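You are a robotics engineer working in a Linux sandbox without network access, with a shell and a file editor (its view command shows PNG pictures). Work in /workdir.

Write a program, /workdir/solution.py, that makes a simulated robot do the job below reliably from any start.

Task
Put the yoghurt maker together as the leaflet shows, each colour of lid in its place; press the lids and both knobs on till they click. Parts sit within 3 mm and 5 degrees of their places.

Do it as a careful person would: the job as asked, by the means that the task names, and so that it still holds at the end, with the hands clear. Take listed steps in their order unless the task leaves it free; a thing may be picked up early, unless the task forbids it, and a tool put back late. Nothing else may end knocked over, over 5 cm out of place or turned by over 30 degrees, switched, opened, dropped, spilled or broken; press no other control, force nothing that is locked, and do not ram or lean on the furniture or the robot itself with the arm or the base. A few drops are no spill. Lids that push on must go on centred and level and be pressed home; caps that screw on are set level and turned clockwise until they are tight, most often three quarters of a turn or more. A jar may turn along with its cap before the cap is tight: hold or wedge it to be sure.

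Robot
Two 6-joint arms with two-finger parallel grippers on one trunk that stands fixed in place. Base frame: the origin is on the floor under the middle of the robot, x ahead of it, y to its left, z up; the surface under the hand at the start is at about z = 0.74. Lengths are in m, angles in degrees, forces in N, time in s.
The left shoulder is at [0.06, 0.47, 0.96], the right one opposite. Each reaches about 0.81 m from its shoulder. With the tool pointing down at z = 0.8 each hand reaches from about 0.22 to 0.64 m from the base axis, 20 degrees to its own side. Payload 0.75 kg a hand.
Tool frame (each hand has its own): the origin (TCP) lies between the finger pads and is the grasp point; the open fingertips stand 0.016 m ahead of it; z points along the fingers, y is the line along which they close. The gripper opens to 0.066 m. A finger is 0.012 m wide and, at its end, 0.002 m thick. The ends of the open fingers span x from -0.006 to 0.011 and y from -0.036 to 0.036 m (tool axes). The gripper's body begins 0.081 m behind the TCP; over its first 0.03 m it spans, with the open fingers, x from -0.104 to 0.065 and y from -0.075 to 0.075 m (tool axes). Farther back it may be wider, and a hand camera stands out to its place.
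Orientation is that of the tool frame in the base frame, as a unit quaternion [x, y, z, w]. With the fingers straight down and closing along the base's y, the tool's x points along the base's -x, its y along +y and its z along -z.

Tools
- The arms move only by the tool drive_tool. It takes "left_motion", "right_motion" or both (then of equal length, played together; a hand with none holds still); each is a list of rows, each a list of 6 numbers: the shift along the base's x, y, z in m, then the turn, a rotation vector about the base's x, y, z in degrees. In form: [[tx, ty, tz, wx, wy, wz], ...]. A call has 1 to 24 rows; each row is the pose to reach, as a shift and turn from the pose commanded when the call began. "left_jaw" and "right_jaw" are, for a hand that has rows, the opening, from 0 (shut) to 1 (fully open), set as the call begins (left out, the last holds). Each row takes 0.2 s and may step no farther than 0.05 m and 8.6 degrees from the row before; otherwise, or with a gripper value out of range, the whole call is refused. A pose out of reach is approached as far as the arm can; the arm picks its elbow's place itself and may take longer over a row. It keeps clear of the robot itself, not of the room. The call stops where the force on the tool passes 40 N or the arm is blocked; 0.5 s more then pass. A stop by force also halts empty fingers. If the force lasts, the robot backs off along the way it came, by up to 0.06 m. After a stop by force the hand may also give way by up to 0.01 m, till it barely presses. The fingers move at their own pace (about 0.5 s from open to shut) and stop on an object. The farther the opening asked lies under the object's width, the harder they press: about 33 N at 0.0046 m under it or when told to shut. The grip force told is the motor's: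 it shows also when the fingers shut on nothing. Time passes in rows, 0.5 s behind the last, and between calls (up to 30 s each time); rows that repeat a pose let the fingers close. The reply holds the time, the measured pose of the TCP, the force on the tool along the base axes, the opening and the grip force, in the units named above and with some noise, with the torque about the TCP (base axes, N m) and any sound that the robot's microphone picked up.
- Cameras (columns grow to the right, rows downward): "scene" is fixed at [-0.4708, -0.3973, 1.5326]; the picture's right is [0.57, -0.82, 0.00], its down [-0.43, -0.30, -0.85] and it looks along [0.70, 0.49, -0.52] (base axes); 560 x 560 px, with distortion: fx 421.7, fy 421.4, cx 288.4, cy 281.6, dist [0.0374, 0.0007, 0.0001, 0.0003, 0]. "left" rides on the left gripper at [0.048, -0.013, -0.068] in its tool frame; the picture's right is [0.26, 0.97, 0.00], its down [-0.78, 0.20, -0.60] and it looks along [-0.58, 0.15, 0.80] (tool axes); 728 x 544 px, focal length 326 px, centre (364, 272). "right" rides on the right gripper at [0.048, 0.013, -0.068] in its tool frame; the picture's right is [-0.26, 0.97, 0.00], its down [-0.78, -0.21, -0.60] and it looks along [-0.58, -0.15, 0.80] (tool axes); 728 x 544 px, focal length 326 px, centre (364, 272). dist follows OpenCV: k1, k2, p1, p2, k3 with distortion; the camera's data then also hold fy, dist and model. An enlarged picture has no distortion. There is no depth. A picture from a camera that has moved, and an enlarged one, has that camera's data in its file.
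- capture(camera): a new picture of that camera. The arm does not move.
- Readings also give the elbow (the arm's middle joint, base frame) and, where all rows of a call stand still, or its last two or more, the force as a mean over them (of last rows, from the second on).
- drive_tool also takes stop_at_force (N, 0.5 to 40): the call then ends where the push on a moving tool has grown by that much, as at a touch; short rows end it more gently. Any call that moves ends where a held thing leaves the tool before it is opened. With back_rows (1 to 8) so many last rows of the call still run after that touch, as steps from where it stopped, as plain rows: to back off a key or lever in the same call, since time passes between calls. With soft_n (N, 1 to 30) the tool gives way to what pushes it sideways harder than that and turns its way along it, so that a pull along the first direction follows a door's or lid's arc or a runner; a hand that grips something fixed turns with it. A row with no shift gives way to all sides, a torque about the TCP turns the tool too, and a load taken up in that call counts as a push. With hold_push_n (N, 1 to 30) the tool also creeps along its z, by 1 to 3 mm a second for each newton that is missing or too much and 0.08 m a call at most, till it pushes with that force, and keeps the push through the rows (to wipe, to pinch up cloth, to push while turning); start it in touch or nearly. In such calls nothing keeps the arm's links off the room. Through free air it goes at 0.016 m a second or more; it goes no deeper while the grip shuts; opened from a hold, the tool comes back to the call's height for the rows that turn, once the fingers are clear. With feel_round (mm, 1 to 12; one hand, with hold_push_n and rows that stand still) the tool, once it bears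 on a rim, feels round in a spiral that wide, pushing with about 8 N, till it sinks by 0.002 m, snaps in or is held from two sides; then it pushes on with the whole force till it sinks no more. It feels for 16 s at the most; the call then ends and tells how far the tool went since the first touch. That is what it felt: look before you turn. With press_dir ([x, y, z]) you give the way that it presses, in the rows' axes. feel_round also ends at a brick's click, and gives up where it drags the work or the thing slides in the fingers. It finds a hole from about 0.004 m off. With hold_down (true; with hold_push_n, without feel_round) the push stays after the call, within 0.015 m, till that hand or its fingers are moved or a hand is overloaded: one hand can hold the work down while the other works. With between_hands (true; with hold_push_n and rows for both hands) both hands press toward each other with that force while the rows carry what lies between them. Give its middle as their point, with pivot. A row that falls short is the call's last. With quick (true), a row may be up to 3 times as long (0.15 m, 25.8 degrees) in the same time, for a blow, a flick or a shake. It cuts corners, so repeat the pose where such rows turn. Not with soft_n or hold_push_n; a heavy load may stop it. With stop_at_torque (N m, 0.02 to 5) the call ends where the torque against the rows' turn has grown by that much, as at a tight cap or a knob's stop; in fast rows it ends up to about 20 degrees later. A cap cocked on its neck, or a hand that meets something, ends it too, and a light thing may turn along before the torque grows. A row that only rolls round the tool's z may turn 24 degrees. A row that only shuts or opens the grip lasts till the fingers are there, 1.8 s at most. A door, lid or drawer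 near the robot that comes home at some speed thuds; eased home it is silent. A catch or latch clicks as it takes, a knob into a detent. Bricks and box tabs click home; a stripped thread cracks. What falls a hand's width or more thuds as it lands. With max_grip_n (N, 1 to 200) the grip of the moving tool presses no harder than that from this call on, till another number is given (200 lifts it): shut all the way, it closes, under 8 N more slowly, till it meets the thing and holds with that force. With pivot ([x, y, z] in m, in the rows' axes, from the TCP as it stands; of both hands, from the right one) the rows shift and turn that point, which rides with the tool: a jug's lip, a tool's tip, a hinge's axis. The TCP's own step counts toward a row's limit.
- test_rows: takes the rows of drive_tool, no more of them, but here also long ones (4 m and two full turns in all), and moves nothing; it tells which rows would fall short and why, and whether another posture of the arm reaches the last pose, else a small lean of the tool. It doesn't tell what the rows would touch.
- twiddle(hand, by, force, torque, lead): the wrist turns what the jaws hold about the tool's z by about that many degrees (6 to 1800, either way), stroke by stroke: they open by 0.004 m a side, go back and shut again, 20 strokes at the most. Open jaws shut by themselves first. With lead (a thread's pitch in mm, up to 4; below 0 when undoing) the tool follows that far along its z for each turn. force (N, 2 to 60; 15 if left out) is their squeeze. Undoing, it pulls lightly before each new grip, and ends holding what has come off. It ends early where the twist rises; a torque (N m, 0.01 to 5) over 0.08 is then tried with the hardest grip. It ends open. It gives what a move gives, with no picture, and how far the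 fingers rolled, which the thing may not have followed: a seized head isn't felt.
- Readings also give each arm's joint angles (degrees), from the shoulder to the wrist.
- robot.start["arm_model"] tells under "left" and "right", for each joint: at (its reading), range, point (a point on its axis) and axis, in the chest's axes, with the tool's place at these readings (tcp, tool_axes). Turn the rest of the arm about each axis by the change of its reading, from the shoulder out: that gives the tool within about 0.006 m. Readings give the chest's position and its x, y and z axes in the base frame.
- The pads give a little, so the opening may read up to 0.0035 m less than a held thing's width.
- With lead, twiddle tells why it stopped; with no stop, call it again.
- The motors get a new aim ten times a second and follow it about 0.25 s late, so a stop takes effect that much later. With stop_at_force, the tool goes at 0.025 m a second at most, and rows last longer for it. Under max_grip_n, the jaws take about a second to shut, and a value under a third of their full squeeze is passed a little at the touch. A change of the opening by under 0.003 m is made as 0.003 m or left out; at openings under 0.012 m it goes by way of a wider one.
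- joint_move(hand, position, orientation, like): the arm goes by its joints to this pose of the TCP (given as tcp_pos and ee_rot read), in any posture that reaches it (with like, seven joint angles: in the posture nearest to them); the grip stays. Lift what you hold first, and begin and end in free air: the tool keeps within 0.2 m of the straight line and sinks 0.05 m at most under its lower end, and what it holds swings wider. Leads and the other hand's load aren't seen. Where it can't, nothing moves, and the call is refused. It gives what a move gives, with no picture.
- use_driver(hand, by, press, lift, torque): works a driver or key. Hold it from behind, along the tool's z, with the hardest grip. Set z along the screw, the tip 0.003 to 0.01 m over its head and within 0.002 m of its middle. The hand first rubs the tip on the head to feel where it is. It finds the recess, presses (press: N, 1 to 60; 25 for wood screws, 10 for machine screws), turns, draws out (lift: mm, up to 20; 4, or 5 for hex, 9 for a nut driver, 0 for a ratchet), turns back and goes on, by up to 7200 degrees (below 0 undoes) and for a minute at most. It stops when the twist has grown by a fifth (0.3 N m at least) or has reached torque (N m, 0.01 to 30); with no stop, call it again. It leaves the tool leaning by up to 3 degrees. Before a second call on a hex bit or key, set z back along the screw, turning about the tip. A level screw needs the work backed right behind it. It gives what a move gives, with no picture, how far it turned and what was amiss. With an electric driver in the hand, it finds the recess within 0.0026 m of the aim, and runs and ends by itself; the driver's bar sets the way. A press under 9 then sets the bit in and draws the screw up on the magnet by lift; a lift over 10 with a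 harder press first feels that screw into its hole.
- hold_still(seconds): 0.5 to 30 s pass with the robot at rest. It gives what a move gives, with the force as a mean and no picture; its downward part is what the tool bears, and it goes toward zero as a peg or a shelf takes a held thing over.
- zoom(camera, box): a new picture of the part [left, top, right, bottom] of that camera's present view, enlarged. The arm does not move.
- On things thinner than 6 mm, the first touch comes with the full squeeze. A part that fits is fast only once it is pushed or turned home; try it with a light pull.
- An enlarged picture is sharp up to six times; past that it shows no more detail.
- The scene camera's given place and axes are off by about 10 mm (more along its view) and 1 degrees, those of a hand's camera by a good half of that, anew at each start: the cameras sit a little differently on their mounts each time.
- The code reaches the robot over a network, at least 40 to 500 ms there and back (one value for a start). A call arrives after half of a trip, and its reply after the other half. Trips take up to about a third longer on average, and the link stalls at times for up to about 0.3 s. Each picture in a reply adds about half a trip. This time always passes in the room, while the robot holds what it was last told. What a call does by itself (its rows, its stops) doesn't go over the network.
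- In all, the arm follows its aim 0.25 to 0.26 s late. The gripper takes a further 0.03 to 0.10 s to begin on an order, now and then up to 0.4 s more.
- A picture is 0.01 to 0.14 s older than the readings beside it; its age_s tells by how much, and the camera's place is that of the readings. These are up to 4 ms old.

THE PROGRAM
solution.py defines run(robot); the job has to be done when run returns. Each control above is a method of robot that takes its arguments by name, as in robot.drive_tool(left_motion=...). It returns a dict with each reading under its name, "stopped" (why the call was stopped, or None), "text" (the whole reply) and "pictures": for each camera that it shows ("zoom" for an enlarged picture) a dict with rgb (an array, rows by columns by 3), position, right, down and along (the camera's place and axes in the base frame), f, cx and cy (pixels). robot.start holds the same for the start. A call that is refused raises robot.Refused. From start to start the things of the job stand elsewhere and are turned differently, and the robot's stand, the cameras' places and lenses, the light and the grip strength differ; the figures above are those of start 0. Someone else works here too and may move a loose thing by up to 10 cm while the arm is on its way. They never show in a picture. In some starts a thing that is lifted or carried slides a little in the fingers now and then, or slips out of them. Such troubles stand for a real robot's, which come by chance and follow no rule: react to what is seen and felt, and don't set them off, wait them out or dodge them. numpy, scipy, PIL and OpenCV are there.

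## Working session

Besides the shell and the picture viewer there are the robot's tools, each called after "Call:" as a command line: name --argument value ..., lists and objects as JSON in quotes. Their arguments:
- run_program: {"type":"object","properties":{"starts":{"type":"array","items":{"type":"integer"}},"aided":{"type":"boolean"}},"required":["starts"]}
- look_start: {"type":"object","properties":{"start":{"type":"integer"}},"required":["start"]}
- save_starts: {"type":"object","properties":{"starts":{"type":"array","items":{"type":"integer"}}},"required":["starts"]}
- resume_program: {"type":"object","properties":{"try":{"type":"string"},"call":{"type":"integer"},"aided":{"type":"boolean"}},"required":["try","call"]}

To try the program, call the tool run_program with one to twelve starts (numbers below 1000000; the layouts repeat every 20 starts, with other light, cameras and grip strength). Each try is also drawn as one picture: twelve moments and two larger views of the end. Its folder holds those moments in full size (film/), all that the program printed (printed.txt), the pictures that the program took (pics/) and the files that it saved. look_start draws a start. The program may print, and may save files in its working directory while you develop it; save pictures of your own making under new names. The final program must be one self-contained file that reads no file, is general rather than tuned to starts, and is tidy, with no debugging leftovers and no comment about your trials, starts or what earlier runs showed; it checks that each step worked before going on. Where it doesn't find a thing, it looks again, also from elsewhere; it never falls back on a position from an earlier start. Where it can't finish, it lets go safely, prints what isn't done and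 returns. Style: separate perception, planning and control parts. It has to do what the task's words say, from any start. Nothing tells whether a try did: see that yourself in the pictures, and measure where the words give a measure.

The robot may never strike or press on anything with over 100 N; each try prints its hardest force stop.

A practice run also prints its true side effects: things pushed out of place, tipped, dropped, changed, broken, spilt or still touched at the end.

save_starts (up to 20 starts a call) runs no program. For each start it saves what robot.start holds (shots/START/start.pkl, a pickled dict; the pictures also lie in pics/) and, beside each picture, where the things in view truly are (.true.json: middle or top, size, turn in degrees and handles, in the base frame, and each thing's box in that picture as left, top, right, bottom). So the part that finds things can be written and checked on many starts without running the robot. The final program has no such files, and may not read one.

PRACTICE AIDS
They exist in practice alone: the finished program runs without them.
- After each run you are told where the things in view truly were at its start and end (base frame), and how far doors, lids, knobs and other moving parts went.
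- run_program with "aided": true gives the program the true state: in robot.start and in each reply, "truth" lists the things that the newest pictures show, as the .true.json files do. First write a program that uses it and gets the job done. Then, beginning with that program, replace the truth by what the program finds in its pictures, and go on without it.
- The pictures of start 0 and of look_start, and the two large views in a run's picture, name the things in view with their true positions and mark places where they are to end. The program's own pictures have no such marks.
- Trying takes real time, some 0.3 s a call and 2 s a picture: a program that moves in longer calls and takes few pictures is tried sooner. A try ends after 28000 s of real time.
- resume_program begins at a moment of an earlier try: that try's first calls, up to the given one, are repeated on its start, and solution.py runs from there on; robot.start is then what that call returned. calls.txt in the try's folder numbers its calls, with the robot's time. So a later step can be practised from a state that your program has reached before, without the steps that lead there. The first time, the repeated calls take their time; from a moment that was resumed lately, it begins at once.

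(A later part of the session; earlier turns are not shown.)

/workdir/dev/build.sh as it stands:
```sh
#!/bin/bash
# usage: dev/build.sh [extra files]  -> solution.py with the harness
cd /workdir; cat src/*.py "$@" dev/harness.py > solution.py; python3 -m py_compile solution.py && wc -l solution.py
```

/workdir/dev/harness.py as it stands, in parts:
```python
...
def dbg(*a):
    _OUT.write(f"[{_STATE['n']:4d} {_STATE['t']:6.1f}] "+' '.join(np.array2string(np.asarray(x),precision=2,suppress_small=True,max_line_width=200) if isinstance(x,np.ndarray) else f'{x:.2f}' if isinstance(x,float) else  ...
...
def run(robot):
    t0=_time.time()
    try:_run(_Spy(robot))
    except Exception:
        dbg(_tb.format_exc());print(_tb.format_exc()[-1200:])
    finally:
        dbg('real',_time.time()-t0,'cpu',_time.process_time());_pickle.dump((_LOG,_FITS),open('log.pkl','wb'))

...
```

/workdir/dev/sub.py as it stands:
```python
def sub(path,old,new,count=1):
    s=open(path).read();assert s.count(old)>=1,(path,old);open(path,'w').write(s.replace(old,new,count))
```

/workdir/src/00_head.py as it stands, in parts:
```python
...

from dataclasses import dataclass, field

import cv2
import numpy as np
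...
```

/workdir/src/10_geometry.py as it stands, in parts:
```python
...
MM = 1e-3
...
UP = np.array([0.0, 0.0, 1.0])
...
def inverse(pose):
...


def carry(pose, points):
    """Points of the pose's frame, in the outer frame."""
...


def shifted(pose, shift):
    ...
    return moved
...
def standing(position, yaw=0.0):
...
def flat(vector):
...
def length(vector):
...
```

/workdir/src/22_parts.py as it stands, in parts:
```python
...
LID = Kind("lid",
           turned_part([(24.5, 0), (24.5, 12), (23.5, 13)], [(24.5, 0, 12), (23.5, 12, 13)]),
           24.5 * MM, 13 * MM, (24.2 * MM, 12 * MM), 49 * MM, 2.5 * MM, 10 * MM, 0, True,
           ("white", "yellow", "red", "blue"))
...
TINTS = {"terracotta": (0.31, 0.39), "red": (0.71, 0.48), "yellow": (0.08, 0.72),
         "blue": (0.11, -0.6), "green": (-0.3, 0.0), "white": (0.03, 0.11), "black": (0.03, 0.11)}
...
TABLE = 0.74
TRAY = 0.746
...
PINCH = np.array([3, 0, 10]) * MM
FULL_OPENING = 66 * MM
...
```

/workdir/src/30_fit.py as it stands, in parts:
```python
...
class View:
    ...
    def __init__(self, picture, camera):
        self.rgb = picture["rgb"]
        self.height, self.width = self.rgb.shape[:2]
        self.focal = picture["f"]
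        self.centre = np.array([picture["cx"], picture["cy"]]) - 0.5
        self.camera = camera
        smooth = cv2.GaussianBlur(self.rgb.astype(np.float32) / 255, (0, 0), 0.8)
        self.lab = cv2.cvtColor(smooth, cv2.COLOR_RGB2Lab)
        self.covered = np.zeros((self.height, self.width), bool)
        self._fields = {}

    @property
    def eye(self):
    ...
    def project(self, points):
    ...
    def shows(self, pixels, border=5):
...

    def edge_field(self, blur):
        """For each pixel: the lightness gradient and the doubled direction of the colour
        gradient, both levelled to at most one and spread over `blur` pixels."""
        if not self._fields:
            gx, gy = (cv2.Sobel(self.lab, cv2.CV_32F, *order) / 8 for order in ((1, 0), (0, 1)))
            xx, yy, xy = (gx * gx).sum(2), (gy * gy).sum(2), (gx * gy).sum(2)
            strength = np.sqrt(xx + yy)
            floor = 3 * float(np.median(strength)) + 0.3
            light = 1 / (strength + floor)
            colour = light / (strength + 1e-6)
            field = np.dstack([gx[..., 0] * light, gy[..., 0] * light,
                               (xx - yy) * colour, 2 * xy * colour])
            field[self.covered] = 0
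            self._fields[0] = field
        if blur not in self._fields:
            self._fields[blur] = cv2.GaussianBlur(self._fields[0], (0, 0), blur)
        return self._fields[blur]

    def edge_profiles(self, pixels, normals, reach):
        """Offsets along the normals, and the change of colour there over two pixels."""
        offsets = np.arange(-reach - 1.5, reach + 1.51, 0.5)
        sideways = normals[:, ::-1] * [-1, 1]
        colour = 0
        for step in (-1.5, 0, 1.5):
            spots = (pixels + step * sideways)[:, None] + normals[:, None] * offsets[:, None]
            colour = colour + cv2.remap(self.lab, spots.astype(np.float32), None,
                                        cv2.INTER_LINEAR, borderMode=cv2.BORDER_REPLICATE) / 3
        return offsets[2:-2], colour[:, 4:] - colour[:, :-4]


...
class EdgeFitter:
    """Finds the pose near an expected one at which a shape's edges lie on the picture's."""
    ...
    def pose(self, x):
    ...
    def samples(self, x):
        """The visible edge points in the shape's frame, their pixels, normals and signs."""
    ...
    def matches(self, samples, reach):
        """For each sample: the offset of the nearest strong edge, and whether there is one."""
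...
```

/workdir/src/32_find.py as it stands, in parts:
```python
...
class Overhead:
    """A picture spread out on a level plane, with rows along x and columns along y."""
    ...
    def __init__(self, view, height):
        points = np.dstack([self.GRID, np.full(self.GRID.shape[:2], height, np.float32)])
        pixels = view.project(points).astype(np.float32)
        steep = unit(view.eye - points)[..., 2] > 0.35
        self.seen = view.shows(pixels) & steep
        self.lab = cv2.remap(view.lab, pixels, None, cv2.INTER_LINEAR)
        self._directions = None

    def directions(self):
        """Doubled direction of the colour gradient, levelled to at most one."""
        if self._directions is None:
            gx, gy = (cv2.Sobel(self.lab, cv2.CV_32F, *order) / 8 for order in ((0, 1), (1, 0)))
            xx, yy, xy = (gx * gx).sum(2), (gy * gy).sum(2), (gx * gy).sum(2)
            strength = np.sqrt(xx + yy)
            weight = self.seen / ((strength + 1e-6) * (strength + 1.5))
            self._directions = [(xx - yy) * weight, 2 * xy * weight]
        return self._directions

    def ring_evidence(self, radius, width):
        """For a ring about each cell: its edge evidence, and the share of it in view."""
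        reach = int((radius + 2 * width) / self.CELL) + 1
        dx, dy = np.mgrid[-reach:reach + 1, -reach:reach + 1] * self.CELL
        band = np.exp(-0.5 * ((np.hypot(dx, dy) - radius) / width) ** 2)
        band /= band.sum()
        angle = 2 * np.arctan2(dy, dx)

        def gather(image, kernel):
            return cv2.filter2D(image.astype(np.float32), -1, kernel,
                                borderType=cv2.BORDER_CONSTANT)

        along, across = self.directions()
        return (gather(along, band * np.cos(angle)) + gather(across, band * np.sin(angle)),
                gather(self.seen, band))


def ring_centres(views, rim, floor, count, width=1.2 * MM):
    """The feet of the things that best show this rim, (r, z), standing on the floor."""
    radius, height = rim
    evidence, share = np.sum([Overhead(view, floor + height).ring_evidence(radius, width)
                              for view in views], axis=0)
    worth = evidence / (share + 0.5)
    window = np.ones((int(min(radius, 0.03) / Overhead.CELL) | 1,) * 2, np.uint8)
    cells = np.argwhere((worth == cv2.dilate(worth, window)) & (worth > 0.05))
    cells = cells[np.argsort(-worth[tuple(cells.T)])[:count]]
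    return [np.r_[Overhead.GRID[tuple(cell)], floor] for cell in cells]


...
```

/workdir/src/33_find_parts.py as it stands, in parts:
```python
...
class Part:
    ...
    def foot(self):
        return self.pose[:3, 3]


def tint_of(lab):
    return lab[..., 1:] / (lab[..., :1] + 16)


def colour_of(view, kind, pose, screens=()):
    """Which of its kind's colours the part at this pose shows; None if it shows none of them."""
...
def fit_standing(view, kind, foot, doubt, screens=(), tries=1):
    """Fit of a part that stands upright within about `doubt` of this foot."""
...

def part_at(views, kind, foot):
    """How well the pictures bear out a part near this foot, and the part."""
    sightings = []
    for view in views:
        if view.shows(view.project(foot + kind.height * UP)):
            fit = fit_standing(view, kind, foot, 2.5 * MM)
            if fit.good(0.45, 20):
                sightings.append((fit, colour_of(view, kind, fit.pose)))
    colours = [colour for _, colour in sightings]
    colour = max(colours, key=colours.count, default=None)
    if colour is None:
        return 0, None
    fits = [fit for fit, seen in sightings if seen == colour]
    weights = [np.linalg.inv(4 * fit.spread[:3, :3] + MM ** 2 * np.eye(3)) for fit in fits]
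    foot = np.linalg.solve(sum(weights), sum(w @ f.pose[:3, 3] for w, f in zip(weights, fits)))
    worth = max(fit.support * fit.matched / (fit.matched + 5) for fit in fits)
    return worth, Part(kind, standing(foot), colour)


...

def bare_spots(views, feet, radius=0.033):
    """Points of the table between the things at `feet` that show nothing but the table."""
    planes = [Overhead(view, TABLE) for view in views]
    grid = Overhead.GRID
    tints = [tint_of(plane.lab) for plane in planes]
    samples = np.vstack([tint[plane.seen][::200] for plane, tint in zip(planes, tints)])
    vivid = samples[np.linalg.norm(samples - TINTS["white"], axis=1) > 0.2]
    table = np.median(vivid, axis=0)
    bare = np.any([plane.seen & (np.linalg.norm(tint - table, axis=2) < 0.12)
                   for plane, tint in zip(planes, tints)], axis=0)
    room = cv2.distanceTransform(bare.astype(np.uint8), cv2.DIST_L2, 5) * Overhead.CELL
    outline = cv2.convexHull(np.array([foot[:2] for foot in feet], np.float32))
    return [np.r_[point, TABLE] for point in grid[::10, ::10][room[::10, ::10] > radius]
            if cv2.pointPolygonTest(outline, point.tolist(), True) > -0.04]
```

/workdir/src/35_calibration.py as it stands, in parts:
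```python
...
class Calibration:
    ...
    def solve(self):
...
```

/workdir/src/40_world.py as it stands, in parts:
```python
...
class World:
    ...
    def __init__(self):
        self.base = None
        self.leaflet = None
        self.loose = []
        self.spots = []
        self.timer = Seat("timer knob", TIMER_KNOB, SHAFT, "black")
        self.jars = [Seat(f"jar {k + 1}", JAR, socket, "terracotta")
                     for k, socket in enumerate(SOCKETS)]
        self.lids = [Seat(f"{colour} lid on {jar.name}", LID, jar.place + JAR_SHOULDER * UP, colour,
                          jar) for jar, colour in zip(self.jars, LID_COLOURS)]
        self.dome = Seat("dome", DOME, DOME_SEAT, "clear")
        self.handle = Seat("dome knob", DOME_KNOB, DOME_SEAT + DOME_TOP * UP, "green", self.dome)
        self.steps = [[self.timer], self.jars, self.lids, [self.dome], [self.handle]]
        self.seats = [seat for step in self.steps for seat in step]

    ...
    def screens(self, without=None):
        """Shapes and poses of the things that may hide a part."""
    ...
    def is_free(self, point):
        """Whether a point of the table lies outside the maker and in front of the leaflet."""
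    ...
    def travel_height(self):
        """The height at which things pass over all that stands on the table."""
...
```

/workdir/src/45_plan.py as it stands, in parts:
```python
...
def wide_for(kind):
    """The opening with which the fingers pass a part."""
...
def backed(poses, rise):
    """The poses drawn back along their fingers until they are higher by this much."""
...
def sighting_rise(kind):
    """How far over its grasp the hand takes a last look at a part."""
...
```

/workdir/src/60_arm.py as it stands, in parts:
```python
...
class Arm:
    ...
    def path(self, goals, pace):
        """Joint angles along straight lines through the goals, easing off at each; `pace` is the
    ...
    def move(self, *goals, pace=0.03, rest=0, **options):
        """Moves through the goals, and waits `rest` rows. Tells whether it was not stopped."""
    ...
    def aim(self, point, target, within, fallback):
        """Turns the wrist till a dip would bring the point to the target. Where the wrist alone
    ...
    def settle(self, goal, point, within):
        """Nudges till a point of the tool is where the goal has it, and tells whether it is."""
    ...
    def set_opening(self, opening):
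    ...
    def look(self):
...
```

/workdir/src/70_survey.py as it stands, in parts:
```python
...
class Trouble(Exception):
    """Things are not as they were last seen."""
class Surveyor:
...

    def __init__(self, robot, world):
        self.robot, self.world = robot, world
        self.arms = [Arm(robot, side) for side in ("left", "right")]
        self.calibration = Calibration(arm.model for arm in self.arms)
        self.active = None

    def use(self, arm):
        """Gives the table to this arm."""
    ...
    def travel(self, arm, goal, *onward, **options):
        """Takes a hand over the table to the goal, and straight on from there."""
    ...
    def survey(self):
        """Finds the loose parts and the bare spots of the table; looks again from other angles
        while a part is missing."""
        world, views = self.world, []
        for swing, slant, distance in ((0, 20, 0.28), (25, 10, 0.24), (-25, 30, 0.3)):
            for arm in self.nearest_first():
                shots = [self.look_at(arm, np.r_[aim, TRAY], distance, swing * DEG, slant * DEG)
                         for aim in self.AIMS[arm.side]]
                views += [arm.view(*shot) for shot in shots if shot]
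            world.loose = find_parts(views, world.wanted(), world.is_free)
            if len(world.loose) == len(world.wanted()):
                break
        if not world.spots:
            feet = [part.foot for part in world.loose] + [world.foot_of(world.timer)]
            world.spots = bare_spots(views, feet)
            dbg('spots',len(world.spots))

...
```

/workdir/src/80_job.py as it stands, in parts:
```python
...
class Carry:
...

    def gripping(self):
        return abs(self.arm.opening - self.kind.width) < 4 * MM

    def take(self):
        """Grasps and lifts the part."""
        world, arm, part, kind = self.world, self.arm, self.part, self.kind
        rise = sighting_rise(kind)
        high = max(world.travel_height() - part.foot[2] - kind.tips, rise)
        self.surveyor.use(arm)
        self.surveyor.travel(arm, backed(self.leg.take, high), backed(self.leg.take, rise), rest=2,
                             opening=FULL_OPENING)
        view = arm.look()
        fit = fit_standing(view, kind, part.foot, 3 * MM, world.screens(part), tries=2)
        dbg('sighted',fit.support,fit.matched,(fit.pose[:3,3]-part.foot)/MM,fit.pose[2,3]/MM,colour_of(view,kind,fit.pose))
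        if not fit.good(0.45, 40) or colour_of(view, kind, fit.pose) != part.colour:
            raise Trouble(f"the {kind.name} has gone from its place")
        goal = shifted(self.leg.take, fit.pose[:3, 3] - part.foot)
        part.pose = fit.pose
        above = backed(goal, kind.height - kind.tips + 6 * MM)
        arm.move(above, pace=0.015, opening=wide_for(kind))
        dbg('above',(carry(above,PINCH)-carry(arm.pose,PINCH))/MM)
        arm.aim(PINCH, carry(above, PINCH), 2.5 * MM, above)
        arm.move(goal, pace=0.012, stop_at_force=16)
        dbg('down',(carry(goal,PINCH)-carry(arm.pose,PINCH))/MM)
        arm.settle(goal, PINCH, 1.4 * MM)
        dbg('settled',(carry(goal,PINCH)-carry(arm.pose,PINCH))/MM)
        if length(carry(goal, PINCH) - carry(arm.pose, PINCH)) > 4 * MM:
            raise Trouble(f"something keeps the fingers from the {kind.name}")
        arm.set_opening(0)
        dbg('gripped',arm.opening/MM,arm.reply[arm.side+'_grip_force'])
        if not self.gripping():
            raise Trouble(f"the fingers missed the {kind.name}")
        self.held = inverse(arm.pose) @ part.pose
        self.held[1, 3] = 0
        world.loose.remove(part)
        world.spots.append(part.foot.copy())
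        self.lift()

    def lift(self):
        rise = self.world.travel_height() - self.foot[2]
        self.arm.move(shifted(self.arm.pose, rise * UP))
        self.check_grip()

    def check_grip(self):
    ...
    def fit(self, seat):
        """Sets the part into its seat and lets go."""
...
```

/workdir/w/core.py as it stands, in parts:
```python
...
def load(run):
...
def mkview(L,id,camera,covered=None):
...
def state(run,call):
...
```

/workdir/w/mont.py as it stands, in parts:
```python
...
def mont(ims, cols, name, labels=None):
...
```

```bash
cd /workdir; grep 'part ' runs/017_start1/log.txt | awk '{k=$4" "$5; print}' | cut -c1-90 | grep -E 'jar|knob' ; grep -A14 '^\[  92  167.6\] =====' runs/017_start3/log.txt | cut -c1-150;  grep -A10 '^\[ 219  351.8\] =====' runs/017_start4/log.txt | cut -c1-150; cat > w/f1.py <<'EOF'
from core import *
import sys
d,L,F=load(sys.argv[1]);side=sys.argv[2]
a,b=map(int,sys.argv[3].split('-'))
for n in range(a,b+1):
    r=L[n]['r']
    if side+'_tcp_pos' in r and L[n]['name']!='capture':print(n,r['t'],len(L[n]['k'].get(side+'_motion',[])),np.array(r[side+'_tcp_pos'])*1e3,np.array(r[side+'_wrist_force']),r[side+'_opening'],r['stopped'] and r['stopped'][:30],[ (np.array(t['centre'])*1e3).tolist() for t in (r['truth'] if isinstance(r.get('truth'),list) else r.get('truth',{}).get('things',[])) if np.linalg.norm(np.array(t['centre'][:2])-r[side+'_tcp_pos'][:2])<.03])
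EOF
python3 w/f1.py 017_start3 right 93-109; python3 w/f1.py 017_start4 right 220-231
```

```text
[  58  107.7] part jar terracotta [499.83 -90.55 745.31] 0.79
[  58  107.7] part jar terracotta [ 418.7  -166.58  745.54] 0.76
[  58  107.7] part dome knob green [417.68 -96.49 745.63] 0.75
[  58  107.7] part jar terracotta [ 489.56 -306.27  745.93] 0.74
[  58  107.7] part timer knob black [277.66 -98.22 745.14] 0.71
[  58  107.7] part jar terracotta [ 419.43 -236.9   745.9 ] 0.69
[  58  107.7] part jar terracotta [ 489.24 -236.54  744.68] 0.67
[  58  107.7] part jar terracotta [ 488.47 -165.98  745.27] 0.67
[  58  107.7] part jar terracotta [ 419.88 -306.67  745.17] 0.61
[  79  146.9] part dome knob green [417.86 -96.76 745.65] 0.81
[  79  146.9] part jar terracotta [ 419.15 -236.72  746.32] 0.80
[  79  146.9] part jar terracotta [500.41 -90.23 745.12] 0.78
[  79  146.9] part jar terracotta [ 418.93 -166.51  745.34] 0.77
[  79  146.9] part jar terracotta [ 419.75 -306.69  745.69] 0.76
[  79  146.9] part jar terracotta [ 489.69 -306.17  745.9 ] 0.74
[  79  146.9] part timer knob black [277.77 -98.17 745.03] 0.71
[  79  146.9] part jar terracotta [ 488.69 -166.07  745.59] 0.70
[  79  146.9] part jar terracotta [ 489.31 -236.5   744.67] 0.67
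[ 100  191.3] part dome knob green [417.76 -96.74 745.41] 0.83
[ 100  191.3] part jar terracotta [ 418.73 -166.7   745.64] 0.80
[ 100  191.3] part jar terracotta [ 419.46 -236.67  745.4 ] 0.79
[ 100  191.3] part jar terracotta [500.41 -90.23 744.83] 0.78
[ 100  191.3] part jar terracotta [ 489.79 -306.28  745.3 ] 0.75
[ 100  191.3] part jar terracotta [ 419.73 -306.86  745.56] 0.74
[ 100  191.3] part timer knob black [277.76 -98.11 745.18] 0.71
[ 100  191.3] part jar terracotta [ 488.46 -166.14  745.36] 0.70
[ 100  191.3] part jar terracotta [ 489.63 -236.31  744.17] 0.67
[  92  167.6] ===== jar 7 right tilt 179.98 from [ 489.4  -102.02  745.66] spot [ 0.28 -0.1   0.75]
[  94  172.2] sighted 0.84 261 [ 0.12 -0.23  0.8 ] 746.46 terracotta
[  95  174.3] above [-2.17 -1.4  -5.88]
[  96  176.2]    >> drive_tool ['stopped in row 3 (right hand): touch']
[  96  176.2] down [  1.88   0.95 -12.58]
[ 106  186.8] settled [0.97 1.6  4.26]
[ 108  189.1] TROUBLE something keeps the fingers from the jar
[ 110  191.9] base 0.74 905 [-0.38 -0.07  0.02  0.04 -0.02  0.04]
[ 131  223.4] part dome knob green [ 418.84 -101.62  746.73] 0.85
[ 131  223.4] part jar terracotta [ 488.4  -312.09  746.35] 0.82
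[ 131  223.4] part dome clear [429.81 322.6  741.2 ] 0.80
[ 131  223.4] part jar terracotta [ 419.01 -171.56  746.23] 0.79
[ 131  223.4] part jar terracotta [ 418.86 -242.17  746.04] 0.76
[ 131  223.4] part jar terracotta [ 488.44 -242.58  745.84] 0.75
[ 131  223.4] part jar terracotta [ 488.71 -172.3   746.16] 0.74
[ 219  351.8] ===== jar 3 right tilt 8.00 from [ 590.63 -217.67  745.18] spot [ 0.35 -0.06  0.74]
[ 221  356.1] sighted 0.83 259 [-0.12  0.61 -0.15] 745.03 terracotta
[ 222  357.8] above [-2.81 -0.25 -5.59]
[ 223  359.1]    >> drive_tool ['stopped in row 3 (right hand): touch']
[ 223  359.1] down [  1.22   1.74 -18.81]
[ 228  363.6] settled [-0.46 -0.11  0.82]
[ 229  365.1] gripped 45.00 27.50
[ 230  367.5]       truth stoneware jar [ 585. -224.  777.] tilt 0 yaw -177.00
[ 230  367.5]    >> drive_tool ['stopped in row 6 (right hand): the held thing left the tool; the commanded pose is now the measured one']
[ 231  368.6] TROUBLE the jar has slipped from the fingers
[ 233  371.4] base 0.70 1060 [ 0.13 -0.29 -0.28  0.11 -0.13  0.03]
93 172.2 11 [493.4 -96.9 860.1] [-11.2 -10.2  -1.4] 0.0658 None [[490.0, -100.0, 777.0]]
95 174.3 4 [494.5 -95.9 834.8] [3.2 2.8 3. ] 0.0577 None [[490.0, -100.0, 777.0]]
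96 176.2 5 [490.6 -98.2 809.4] [ 5.6  4.2 -1.9] 0.0577 stopped in row 3 (right hand): [[490.0, -100.0, 777.0]]
97 177.4 2 [494.2 -95.1 807.4] [-10.4  -8.6   3. ] 0.0577 None [[490.0, -100.0, 777.0]]
98 178.5 2 [493.5 -96.1 798.5] [-13.4 -11.7   1.2] 0.0577 None [[490.0, -100.0, 777.0]]
99 179.7 2 [494.2 -95.3 798.9] [-8.2 -7.3  2.3] 0.0577 None [[490.0, -100.0, 777.0]]
100 180.7 1 [495.2 -95.7 802.7] [-5.5 -5.2  0.6] 0.0577 None [[490.0, -100.0, 777.0]]
101 181.7 1 [494.6 -94.8 805.3] [-9.1 -7.7 -0.6] 0.0577 None [[490.0, -100.0, 777.0]]
102 182.8 2 [494.8 -94.6 800. ] [-1.1 -0.6  2.5] 0.0577 None [[490.0, -100.0, 777.0]]
103 183.8 1 [491.6 -97.6 799.7] [-10.8  -9.3   1. ] 0.0577 None [[490.0, -100.0, 777.0]]
104 184.7 1 [494.8 -95.8 799.8] [3.4 4.8 0.7] 0.0577 None [[490.0, -100.0, 777.0]]
105 185.7 1 [493.9 -96.1 799.2] [ 4.6  3.7 -0.2] 0.0577 None [[490.0, -100.0, 777.0]]
106 186.8 2 [491.7 -98.6 792.4] [-10.9  -8.9   1.8] 0.0577 None [[490.0, -100.0, 777.0]]
107 187.8 1 [491.2 -99.  791.9] [-13.  -10.5   0.9] 0.0577 None [[490.0, -100.0, 777.0]]
108 189.1 3 [490.5 -99.4 838.6] [-0.7 -0.5 -4.2] 0.0577 None [[490.0, -100.0, 777.0]]
109 191.9 10 [381.7  33.9 951.7] [ 5.7 10.5  1.1] 0.0577 None []
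220 356.1 12 [ 589.5 -224.5  862.2] [5.1 2.1 1.8] 0.066 None [[590.0, -220.0, 777.0]]
222 357.8 4 [ 591.1 -224.4  836.2] [3.6 0.6 3.1] 0.058 None [[590.0, -220.0, 777.0]]
223 359.1 5 [ 591.3 -224.4  817.4] [12.8  5.3 -1.9] 0.058 stopped in row 3 (right hand): [[590.0, -220.0, 777.0]]
224 360.3 3 [ 592.8 -223.7  809.1] [-12.8  -6.1   1.7] 0.058 None [[590.0, -220.0, 777.0]]
225 361.1 1 [ 596.8 -221.3  809.2] [8.4 3.6 0.6] 0.058 None [[590.0, -220.0, 777.0]]
226 361.9 1 [ 594.8 -221.6  807.8] [ 9.3  4.2 -0.4] 0.058 None [[590.0, -220.0, 777.0]]
227 362.9 2 [ 591.2 -222.7  798.5] [-2.5 -1.6  3.1] 0.058 None [[590.0, -220.0, 777.0]]
228 363.6 1 [ 593.1 -222.8  797.8] [ 8.5  3.9 -0.2] 0.058 None [[590.0, -220.0, 777.0]]
229 365.1 1 [ 592.9 -222.9  797.8] [-0.7  0.  -1. ] 0.045 None [[590.0, -221.0, 777.0]]
230 367.5 6 [ 588.7 -223.5  893.6] [5.5 2.5 2.1] 0.0 stopped in row 6 (right hand): [[585.0, -224.0, 777.0]]
231 368.6 1 [ 587.3 -224.4  893.4] [-9.8 -4.1 -2. ] 0.058 None [[585.0, -224.0, 777.0]]
```

```bash
cd /workdir && grep 'part ' runs/017_start1/log.txt | cut -c1-90 | grep -v -E 'jar|knob'; grep -h '] part ' runs/017_*/log.txt | awk '{print $NF, $0}' | sort -n | head -12 | cut -c1-100
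```

```text
[  58  107.7] part dome clear [354.81 361.7  740.13] 0.82
[  58  107.7] part lid white [ 348.77 -237.64  746.1 ] 0.67
[  58  107.7] part lid blue [ 349.22 -307.7   746.35] 0.66
[  58  107.7] part lid red [348.09 -97.83 745.23] 0.65
[  58  107.7] part lid yellow [ 278.49 -237.93  745.77] 0.57
[  58  107.7] part lid yellow [ 347.84 -167.69  747.22] 0.52
[  58  107.7] part lid blue [ 279.04 -308.37  746.92] 0.51
[  79  146.9] part dome clear [354.71 361.83 740.24] 0.82
[  79  146.9] part lid red [348.02 -97.45 745.8 ] 0.68
[  79  146.9] part lid yellow [ 348.2  -167.44  746.78] 0.67
[  79  146.9] part lid white [ 348.78 -237.64  746.22] 0.66
[  79  146.9] part lid blue [ 349.28 -307.7   747.26] 0.66
[  79  146.9] part lid yellow [ 278.69 -238.14  746.34] 0.57
[  79  146.9] part lid blue [ 279.34 -308.38  747.32] 0.56
[ 100  191.3] part dome clear [354.63 361.65 740.14] 0.88
[ 100  191.3] part lid white [ 348.83 -237.39  745.88] 0.72
[ 100  191.3] part lid red [347.88 -97.32 745.3 ] 0.71
[ 100  191.3] part lid blue [ 349.57 -307.73  745.8 ] 0.71
[ 100  191.3] part lid yellow [ 348.28 -167.3   745.85] 0.68
[ 100  191.3] part lid red [ 277.95 -168.16  745.94] 0.65
[ 100  191.3] part lid yellow [ 278.68 -238.21  746.49] 0.62
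[ 100  191.3] part lid blue [ 279.34 -308.3   746.98] 0.61
0.47 [ 152  263.9] part lid blue [ 277.89 -311.41  746.45] 0.47
0.48 [  58  109.0] part lid blue [ 277.87 -311.34  746.7 ] 0.48
0.51 [  58  107.7] part lid blue [ 279.04 -308.37  746.92] 0.51
0.52 [  58  107.7] part lid yellow [ 347.84 -167.69  747.22] 0.52
0.55 [  58   97.9] part lid blue [ 450.95 -358.49  745.89] 0.55
0.56 [  79  146.9] part lid blue [ 279.34 -308.38  747.32] 0.56
0.57 [  58  102.9] part jar terracotta [ 735.26 -325.49  740.99] 0.57
0.57 [  58  107.7] part lid yellow [ 278.49 -237.93  745.77] 0.57
0.57 [  58  119.7] part lid yellow [ 329.36 -290.49  745.73] 0.57
0.57 [  79  146.9] part lid yellow [ 278.69 -238.14  746.34] 0.57
0.57 [ 276  494.6] part lid yellow [ 278.43 -240.56  745.58] 0.57
0.57 [ 297  533.8] part lid yellow [ 278.26 -241.11  746.43] 0.57
```

```bash
cd /workdir && cat w/mont.py | head -20; cat > w/lid1.py <<'EOF'
from core import *
import sys
d,L,F=load(sys.argv[1]);n=int(sys.argv[2]);xy=np.array([float(x) for x in sys.argv[3:5]])*MM
ims=[]
for f in F:
    if f['n']==n and np.linalg.norm(f['expected'][:2,3]-xy)<.008 and len(f['shape']['rings'])==3 and abs(f['shape']['rings'][0,2]-.0245)<1e-5:
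        v=mkview(L,f['id'],f['camera']);fit=f['fit']
        u=v.project(fit['pose'][:3,3]+[0,0,.006]).astype(int)
        raw=cv2.copyMakeBorder(v.rgb,60,60,60,60,0)[u[1]:u[1]+120,u[0]:u[0]+120]
        im=cv2.resize(raw,None,fx=3,fy=3,interpolation=cv2.INTER_CUBIC)
        fi=EdgeFitter(v,LID.shape,fit['pose'],np.eye(6),spacing=4);s=fi.samples(np.zeros(6));off,found=fi.matches(s,2)
        for p,o,g in zip(s[1],off,found):
            q=(p-u+60+.5)*3-.5;cv2.circle(im,(int(q[0]*16),int(q[1]*16)),20,(0,255,0) if g and abs(o)<.9 else (0,255,255),-1,cv2.LINE_AA,4)
        print(f['id'],round(fit['support'],2),fit['matched'],fit['pose'][:3,3]/MM,np.linalg.norm(v.eye-fit['pose'][:3,3]))
        ims.append(im)
cv2.imwrite('w/a.png',np.hstack(ims[:4])[...,::-1])
EOF
rm -f w/a.png; python3 w/lid1.py 016 142 329 -171
```

```text
import pickle, numpy as np, sys
from PIL import Image, ImageDraw
def mont(ims, cols, name, labels=None):
    w=max(i.shape[1] for i in ims); h=max(i.shape[0] for i in ims)
    rows=(len(ims)+cols-1)//cols
    M=Image.new('RGB',(w*cols,h*rows))
    d=ImageDraw.Draw(M)
    for k,i in enumerate(ims):
        M.paste(Image.fromarray(i),((k%cols)*w,(k//cols)*h))
        if labels: d.text(((k%cols)*w+3,(k//cols)*h+3),str(labels[k]),fill=(0,255,0))
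    M.save(name)
if __name__=='__main__':
    S=[pickle.load(open(f'shots/{s}/start.pkl','rb')) for s in range(20)]
    for g in range(0,20,4):
        ims=[];lab=[]
        for s in range(g,g+4):
            for c in ['scene','left','right']:
                ims.append(S[s]['pictures'][c]['rgb']);lab.append(f'{s} {c}')
        mont(ims,3,f'w/m{g}.png',lab)
    import json
(123, 'right') 0.49 57 [ 329.47 -170.72  746.38] 0.2659054820339234
```

View /workdir/w/a.png

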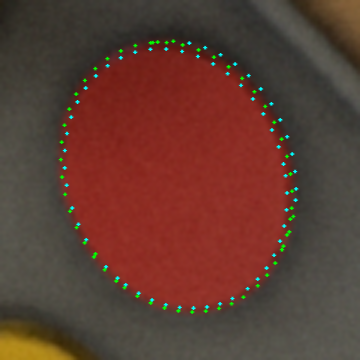

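```bash
cd /workdir && cat > /tmp/e2.py <<'EOF'
import sys;sys.path.insert(0,'/workdir/dev')
from sub import sub
sub('src/00_head.py','from dataclasses import dataclass, field\n','from dataclasses import dataclass\nfrom functools import cached_property, lru_cache\n')
s=open('src/30_fit.py').read()
a=s.index('    def edge_field(self, blur):');b=s.index('    def edge_profiles')
s=s[:a]+'''    @lru_cache(maxsize=6)
    def edge_field(self, blur):
        """For each pixel: the lightness gradient and the doubled direction of the colour
        gradient, both levelled to at most one and spread over `blur` pixels."""
        if blur:
            return cv2.GaussianBlur(self.edge_field(0), (0, 0), blur)
        gx, gy = (cv2.Sobel(self.lab, cv2.CV_32F, *order) / 8 for order in ((1, 0), (0, 1)))
        xx, yy, xy = (gx * gx).sum(2), (gy * gy).sum(2), (gx * gy).sum(2)
        strength = np.sqrt(xx + yy)
        light = ~self.covered / (strength + 3 * float(np.median(strength)) + 0.3)
        colour = light / (strength + 1e-6)
        return np.dstack([gx[..., 0] * light, gy[..., 0] * light,
                          (xx - yy) * colour, 2 * xy * colour])

'''+s[b:]
s=s.replace("        self._fields = {}\n","")
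open('src/30_fit.py','w').write(s)
sub('src/32_find.py','''        self._directions = None

    def directions(self):
        """Doubled direction of the colour gradient, levelled to at most one."""
        if self._directions is None:
            gx, gy = (cv2.Sobel(self.lab, cv2.CV_32F, *order) / 8 for order in ((0, 1), (1, 0)))
            xx, yy, xy = (gx * gx).sum(2), (gy * gy).sum(2), (gx * gy).sum(2)
            strength = np.sqrt(xx + yy)
            weight = self.seen / ((strength + 1e-6) * (strength + 1.5))
            self._directions = [(xx - yy) * weight, 2 * xy * weight]
        return self._directions
''','''
    def directions(self):
        """Doubled direction of the colour gradient, levelled to at most one."""
        gx, gy = (cv2.Sobel(self.lab, cv2.CV_32F, *order) / 8 for order in ((0, 1), (1, 0)))
        xx, yy, xy = (gx * gx).sum(2), (gy * gy).sum(2), (gx * gy).sum(2)
        strength = np.sqrt(xx + yy)
        weight = self.seen / ((strength + 1e-6) * (strength + 1.5))
        return (xx - yy) * weight, 2 * xy * weight
''')
sub('src/00_head.py','cached_property, ','')
sub('src/32_find.py','''        return (gather(along, band * np.cos(angle)) + gather(across, band * np.sin(angle)),
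                gather(self.seen, band))
''','''        return np.array([gather(along, band * np.cos(angle)) + gather(across, band * np.sin(angle)),
                         gather(self.seen, band)])
''')
sub('src/32_find.py','''    evidence, share = np.sum([Overhead(view, floor + height).ring_evidence(radius, width)
                              for view in views], axis=0)
''','''    evidence, share = sum(Overhead(view, floor + height).ring_evidence(radius, width)
                          for view in views)
''')
s=open('src/33_find_parts.py').read()
a=s.index('def part_at(');b=s.index('def bare_spots')
s=s[:a]+'''def sighting(view, kind, foot):
    """The fit and colour of the part that a picture shows near this foot, or None."""
    if not view.shows(view.project(foot + kind.height * UP)):
        return None
    fit = fit_standing(view, kind, foot, 2.5 * MM)
    return (fit, colour_of(view, kind, fit.pose)) if fit.good(0.4, 20) else None


def part_from(kind, sightings):
    """How well the sightings bear out a part, and the part."""
    colours = [colour for _, colour in sightings]
    colour = max(colours, key=colours.count, default=None)
    if colour is None:
        return 0, None
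    fits = [fit for fit, seen in sightings if seen == colour]
    weights = [np.linalg.inv(4 * fit.spread[:3, :3] + MM ** 2 * np.eye(3)) for fit in fits]
    foot = np.linalg.solve(sum(weights), sum(w @ f.pose[:3, 3] for w, f in zip(weights, fits)))
    worth = max(fit.support * fit.matched / (fit.matched + 5) for fit in fits)
    return worth, Part(kind, standing(foot), colour)


def find_parts(views, wanted, is_free, least):
    """The parts standing in the pictures with at least this worth; `wanted` lists the kind and
    colour of each that is sought, and `is_free` tells whether a point of the table may hold one."""
    places = []
    for kind in dict.fromkeys(kind for kind, _ in wanted):
        count = sum(sought is kind for sought, _ in wanted) + 4
        feet = [foot for foot in ring_centres(views, kind.rim, TRAY - 2 * MM, 30) if is_free(foot)]
        places += [(kind, foot) for foot in feet[:count]]
    by_view = [[sighting(view, *place) for place in places] for view in views]
    candidates = [part_from(kind, list(filter(None, sightings)))
                  for (kind, _), sightings in zip(places, zip(*by_view))]
    wanted, parts = list(wanted), []
    for worth, part in sorted(candidates, key=lambda candidate: -candidate[0]):
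        if worth > least and (part.kind, part.colour) in wanted and all(
                length(flat(part.foot - other.foot)) > 0.8 * (part.kind.radius + other.kind.radius)
                for other in parts):
            dbg('part',part.kind.name,part.colour,part.foot/MM,worth)
            wanted.remove((part.kind, part.colour))
            parts.append(part)
    return parts


'''+s[b:]
open('src/33_find_parts.py','w').write(s)
sub('src/33_find_parts.py','''    planes = [Overhead(view, TABLE) for view in views]
    grid = Overhead.GRID
    tints = [tint_of(plane.lab) for plane in planes]
    samples = np.vstack([tint[plane.seen][::200] for plane, tint in zip(planes, tints)])
    vivid = samples[np.linalg.norm(samples - TINTS["white"], axis=1) > 0.2]
    table = np.median(vivid, axis=0)
    bare = np.any([plane.seen & (np.linalg.norm(tint - table, axis=2) < 0.12)
                   for plane, tint in zip(planes, tints)], axis=0)
''','''    def planes():
        return (Overhead(view, TABLE) for view in views)

    grid = Overhead.GRID
    samples = np.vstack([tint_of(plane.lab[plane.seen][::200]) for plane in planes()])
    vivid = samples[np.linalg.norm(samples - TINTS["white"], axis=1) > 0.2]
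    table = np.median(vivid, axis=0)
    bare = np.any([plane.seen & (np.linalg.norm(tint_of(plane.lab) - table, axis=2) < 0.12)
                   for plane in planes()], axis=0)
''')
sub('src/70_survey.py','''        for swing, slant, distance in ((0, 20, 0.28), (25, 10, 0.24), (-25, 30, 0.3)):
''','''        for swing, slant, distance, least in self.ROUNDS:
''')
sub('src/70_survey.py','world.wanted(), world.is_free)','world.wanted(), world.is_free, least)')
sub('src/70_survey.py','''
    def __init__(self, robot, world):''','''    # Swing, slant and distance of each round of such views, and the least worth of a find.
    ROUNDS = [(0, 20, 0.28, 0.45), (25, 10, 0.24, 0.45), (-25, 30, 0.3, 0.38)]

    def __init__(self, robot, world):''')
sub('dev/harness.py',"dbg('real',_time.time()-t0,'cpu',_time.process_time());","import resource;dbg('real',_time.time()-t0,'cpu',_time.process_time(),'MB',resource.getrusage(0).ru_maxrss//1024);")
EOF
python3 /tmp/e2.py && cat > w/sv.py <<'EOF'
from core import *
import sys,time,resource
def truths(L,n):
    T={}
    for e in L[:n+1]:
        t=e['r'].get('truth') or []
        for x in (t if isinstance(t,list) else t['things']):T[(x['name'],tuple(np.round(x['centre'],2)))]=x
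    return list(T.values())
for run in sys.argv[1:]:
    d,L,F=load(run)
    n=sorted(int(x.split('_')[-1][:-4]) for x in glob.glob(d+'/state_*'))[0]
    A=state(run,n);W=A.world
    cams={}
    for f in F:
        if f['n']==n and f['id'] not in cams:cams[f['id']]=(f['camera'],f['covered'])
    views=[mkview(L,i,c,m) for i,(c,m) in cams.items()]
    t=time.time();places=[]
    wanted=W.wanted()
    for kind in dict.fromkeys(k for k,_ in wanted):
        count=sum(s is kind for s,_ in wanted)+4
        places+=[(kind,f) for f in [f for f in ring_centres(views,kind.rim,TRAY-2*MM,30) if W.is_free(f)][:count]]
    bv=[[sighting(v,*p) for p in places] for v in views]
    C=[part_from(k,list(filter(None,s))) for (k,_),s in zip(places,zip(*bv))]
    good=[];bad=[]
    for w,p in C:
        if p is None:continue
        ok=any(q.kind is p.kind and length(q.foot-p.foot)<.005 for q in W.loose)
        over=any(length(flat(p.foot-q.foot))<.8*(p.kind.radius+q.kind.radius) for q in W.loose)
        (good if ok else bad).append((round(w,2),p.kind.name,p.colour,'over' if over else np.round(p.foot*1e3).tolist()))
    print(run,len(views),len(good),'lowest',sorted(good)[:2],'false',sorted(bad,key=lambda b:-b[0])[:4],round(time.time()-t),resource.getrusage(0).ru_maxrss//1024)
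EOF
python3 w/sv.py 016 017_start2 017_start3 017_start4 017_start10
```

```text
016 9 17 lowest [(0.49, 'lid', 'red', 'over'), (0.53, 'jar', 'terracotta', 'over')] false [] 7 346
017_start2 9 17 lowest [(0.57, 'lid', 'yellow', 'over'), (0.6, 'jar', 'terracotta', 'over')] false [(0.52, 'timer knob', 'black', [209.0, -190.0, 743.0]), (0.38, 'jar', 'terracotta', 'over')] 7 376
017_start3 8 18 lowest [(0.48, 'lid', 'blue', 'over'), (0.58, 'lid', 'yellow', 'over')] false [(0.38, 'jar', 'terracotta', 'over')] 6 471
017_start4 10 17 lowest [(0.55, 'lid', 'blue', 'over'), (0.68, 'lid', 'yellow', 'over')] false [(0.41, 'jar', 'terracotta', 'over'), (0.38, 'jar', 'terracotta', 'over'), (0.37, 'lid', 'white', [383.0, 55.0, 745.0])] 8 472
017_start10 10 17 lowest [(0.57, 'jar', 'terracotta', 'over'), (0.6, 'jar', 'terracotta', 'over')] false [(0.38, 'jar', 'terracotta', 'over'), (0.35, 'lid', 'white', 'over')] 7 472
```

```bash
cd /workdir && cat > w/moved.py <<'EOF'
import sys,glob,pickle,numpy as np
# things that turn up on the table at a new place, and how far the nearest hand was
for run in sys.argv[1:]:
  for d in sorted(glob.glob(f'/workdir/runs/{run}*')):
    try:L,F=pickle.load(open(d+'/log.pkl','rb'))
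    except Exception:continue
    seen=[];last=-9
    log=open(d+'/log.txt').read().split('\n')
    puts=[int(l[1:5]) for l in log if '] put ' in l];first=[int(l[1:5]) for l in log if '=====' in l][0]
    for n,e in enumerate(L):
        t=e['r'].get('truth') or []
        for x in (t if isinstance(t,list) else t['things']):
            c=np.array(x['centre'])
            if c[2]>.79 or any(m==x['name'] and np.linalg.norm(c-p)<.012 for m,p in seen):continue
            seen.append((x['name'],c))
            if (n>first or sum(m==x['name'] for m,_ in seen)>(7 if 'jar' in x['name'] else 1)) and not any(-3<=n-p<=1 for p in puts):print(d.split('/')[-1],n,x['name'],c,x.get('tilt'))
EOF
python3 w/moved.py 016 017
```

```text
016_start0 213 stoneware jar [0.367 0.178 0.771] 0
017_start3 721 yoghurt maker dome [0.431 0.347 0.775] 0
```

```bash
cd /workdir && cat > w/v1.py <<'EOF'
from core import *
import sys
d,L,F=load(sys.argv[1]);n=int(sys.argv[2]);p=np.array([float(x) for x in sys.argv[3:6]])*MM
cams={}
for f in F:
    if f['n']==n and f['id'] not in cams:cams[f['id']]=(f['camera'],f['covered'])
ims=[]
for i,(c,m) in cams.items():
    v=mkview(L,i,c,m);u=v.project(p)
    if v.shows(u):
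        im=v.rgb.copy();cv2.circle(im,tuple(u.astype(int).tolist()),30,(0,255,0),1);ims.append(im)
mont(ims[:2],2,'w/a.png')
EOF
rm -f w/a.png; python3 w/v1.py 017_start2 58 209 -190 755
```

```text
(no output)
```

View /workdir/w/a.png

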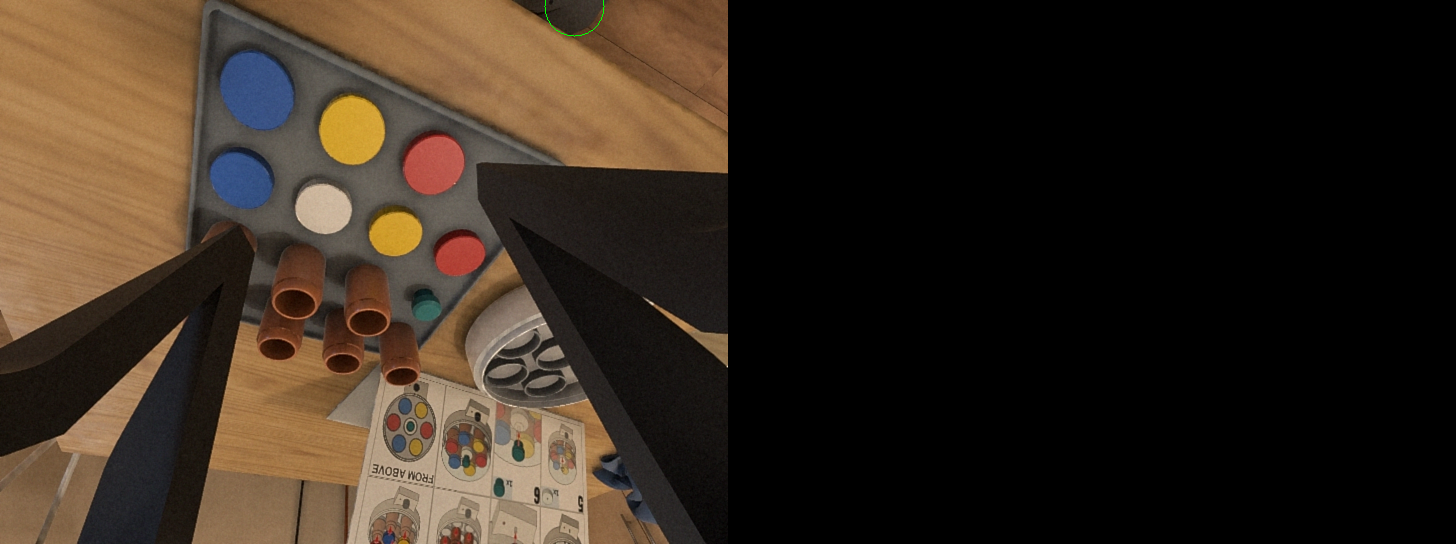

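```bash
cd /workdir && cat > /tmp/e3.py <<'EOF'
import sys;sys.path.insert(0,'/workdir/dev')
from sub import sub
sub('src/33_find_parts.py','view.project(foot + kind.height * UP)):','view.project(foot + kind.height * UP), border=20):')
s=open('src/80_job.py').read()
a=s.index('    def take(self):');b=s.index('    def lift(self):')
s=s[:a]+'''    def take(self):
        """Grasps and lifts the part."""
        world, arm, part = self.world, self.arm, self.part
        self.straddle(self.sight_part())
        arm.set_opening(0)
        dbg('gripped',arm.opening/MM,arm.reply[arm.side+'_grip_force'])
        if abs(arm.opening - self.kind.width) > 4 * MM:
            raise Trouble(f"the fingers missed the {self.kind.name}")
        self.held = inverse(arm.pose) @ part.pose
        self.held[1, 3] = 0
        world.loose.remove(part)
        world.spots.append(part.foot.copy())
        self.lift()

    def sight_part(self):
        """Looks at the part from close above; gives the pose in which to grasp it."""
        world, arm, part, kind = self.world, self.arm, self.part, self.kind
        rise = sighting_rise(kind)
        high = max(world.travel_height() - part.foot[2] - kind.tips, rise)
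        self.surveyor.use(arm)
        self.surveyor.travel(arm, backed(self.leg.take, high), backed(self.leg.take, rise), rest=2,
                             opening=FULL_OPENING)
        view = arm.look()
        fit = fit_standing(view, kind, part.foot, 3 * MM, world.screens(part), tries=2)
        dbg('sighted',fit.support,fit.matched,(fit.pose[:3,3]-part.foot)/MM,fit.pose[2,3]/MM,colour_of(view,kind,fit.pose))
        if not fit.good(0.45, 40) or colour_of(view, kind, fit.pose) != part.colour:
            world.deserted.append(part)
            raise Trouble(f"the {kind.name} has gone from its place")
        goal = shifted(self.leg.take, fit.pose[:3, 3] - part.foot)
        part.pose = fit.pose
        return goal

    def straddle(self, goal):
        """Lowers the open fingers round the part."""
        arm, kind = self.arm, self.kind
        above = backed(goal, kind.height - kind.tips + 6 * MM)
        for _ in range(3):
            arm.move(above, pace=0.015, opening=wide_for(kind))
            dbg('above',(carry(above,PINCH)-carry(arm.pose,PINCH))/MM)
            arm.aim(PINCH, carry(above, PINCH), 2.5 * MM, above)
            arm.move(goal, pace=0.012, stop_at_force=24)
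            dbg('down',(carry(goal,PINCH)-carry(arm.pose,PINCH))/MM)
            arm.settle(goal, PINCH, 1.4 * MM)
            dbg('settled',(carry(goal,PINCH)-carry(arm.pose,PINCH))/MM)
            if length(carry(goal, PINCH) - carry(arm.pose, PINCH)) < 3.5 * MM:
                return
        raise Trouble(f"something keeps the fingers from the {kind.name}")

'''+s[b:]
a=s.index('    def gripping(self):');b=s.index('    def take(self):')
s=s[:a]+s[b:]
open('src/80_job.py','w').write(s)
sub('src/40_world.py','''        self.spots = []
''','''        self.deserted = []      # parts as they were thought to stand where none was found
        self.spots = []         # points of the table and the tray on which a part stands firmly
''')
sub('src/33_find_parts.py','''def find_parts(views, wanted, is_free, least):
    """The parts standing in the pictures with at least this worth; `wanted` lists the kind and
    colour of each that is sought, and `is_free` tells whether a point of the table may hold one."""
''','''def find_parts(views, wanted, is_free, doubted, least):
    """The parts standing in the pictures with at least this worth. `wanted` lists the kind and
    colour of each that is sought, `is_free` tells whether a point of the table may hold one, and
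    a find that is like a `doubted` part is worth less."""
''')
sub('src/33_find_parts.py','''    wanted, parts = list(wanted), []
''','''    candidates = [(worth - 0.12 * sum(map(part.is_like, doubted)), part)
                  for worth, part in candidates if part]
    wanted, parts = list(wanted), []
''')
sub('src/33_find_parts.py','''        return self.pose[:3, 3]

''','''        return self.pose[:3, 3]

    def is_like(self, other):
        return ((self.kind, self.colour) == (other.kind, other.colour)
                and length(flat(self.foot - other.foot)) < 5 * MM)

''')
sub('src/70_survey.py','world.is_free, least)','world.is_free, world.deserted, least)')
EOF
python3 /tmp/e3.py && dev/build.sh && grep -h '] held' runs/01[67]*/log.txt | tr -d '[]' | awk '{m=0; for(i=6;i<=10;i++){v=$i<0?-$i:$i; if(v>m)m=v}; print m, $0}' | sort -rn | head -8
```

```text
1980 solution.py
3.77   82  152.4 held 0.57 54 -0.31 -0.07 -0.1   0.12 -3.77 -0.   26.90
3.16  232  424.2 held 0.79 198 -3.16  0.13 -0.96  0.19 -0.42 -0.   45.10
3.09  192  319.9 held 0.86 204 -3.09  0.08 -0.26  0.03 -0.66  0.   45.10
2.93  512  800.3 held 0.86 106 -2.93 -0.21 -0.67 -0.32 -0.2   0.   30.20
2.8  313  494.8 held 0.80 208  0.25  0.    2.8  -0.1  -0.83 -0.   44.00
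2.63  378  609.0 held 0.92 181 -2.63  0.1  -0.11 -0.28 -0.09  0.   47.90
2.45  111  188.8 held 0.61 176 -2.45  0.2   0.14 -0.26 -0.33 -0.   44.90
2.44  468  734.8 held 0.72 134  2.08 -0.51 -2.44 -0.31 -1.17  0.   7.10
```

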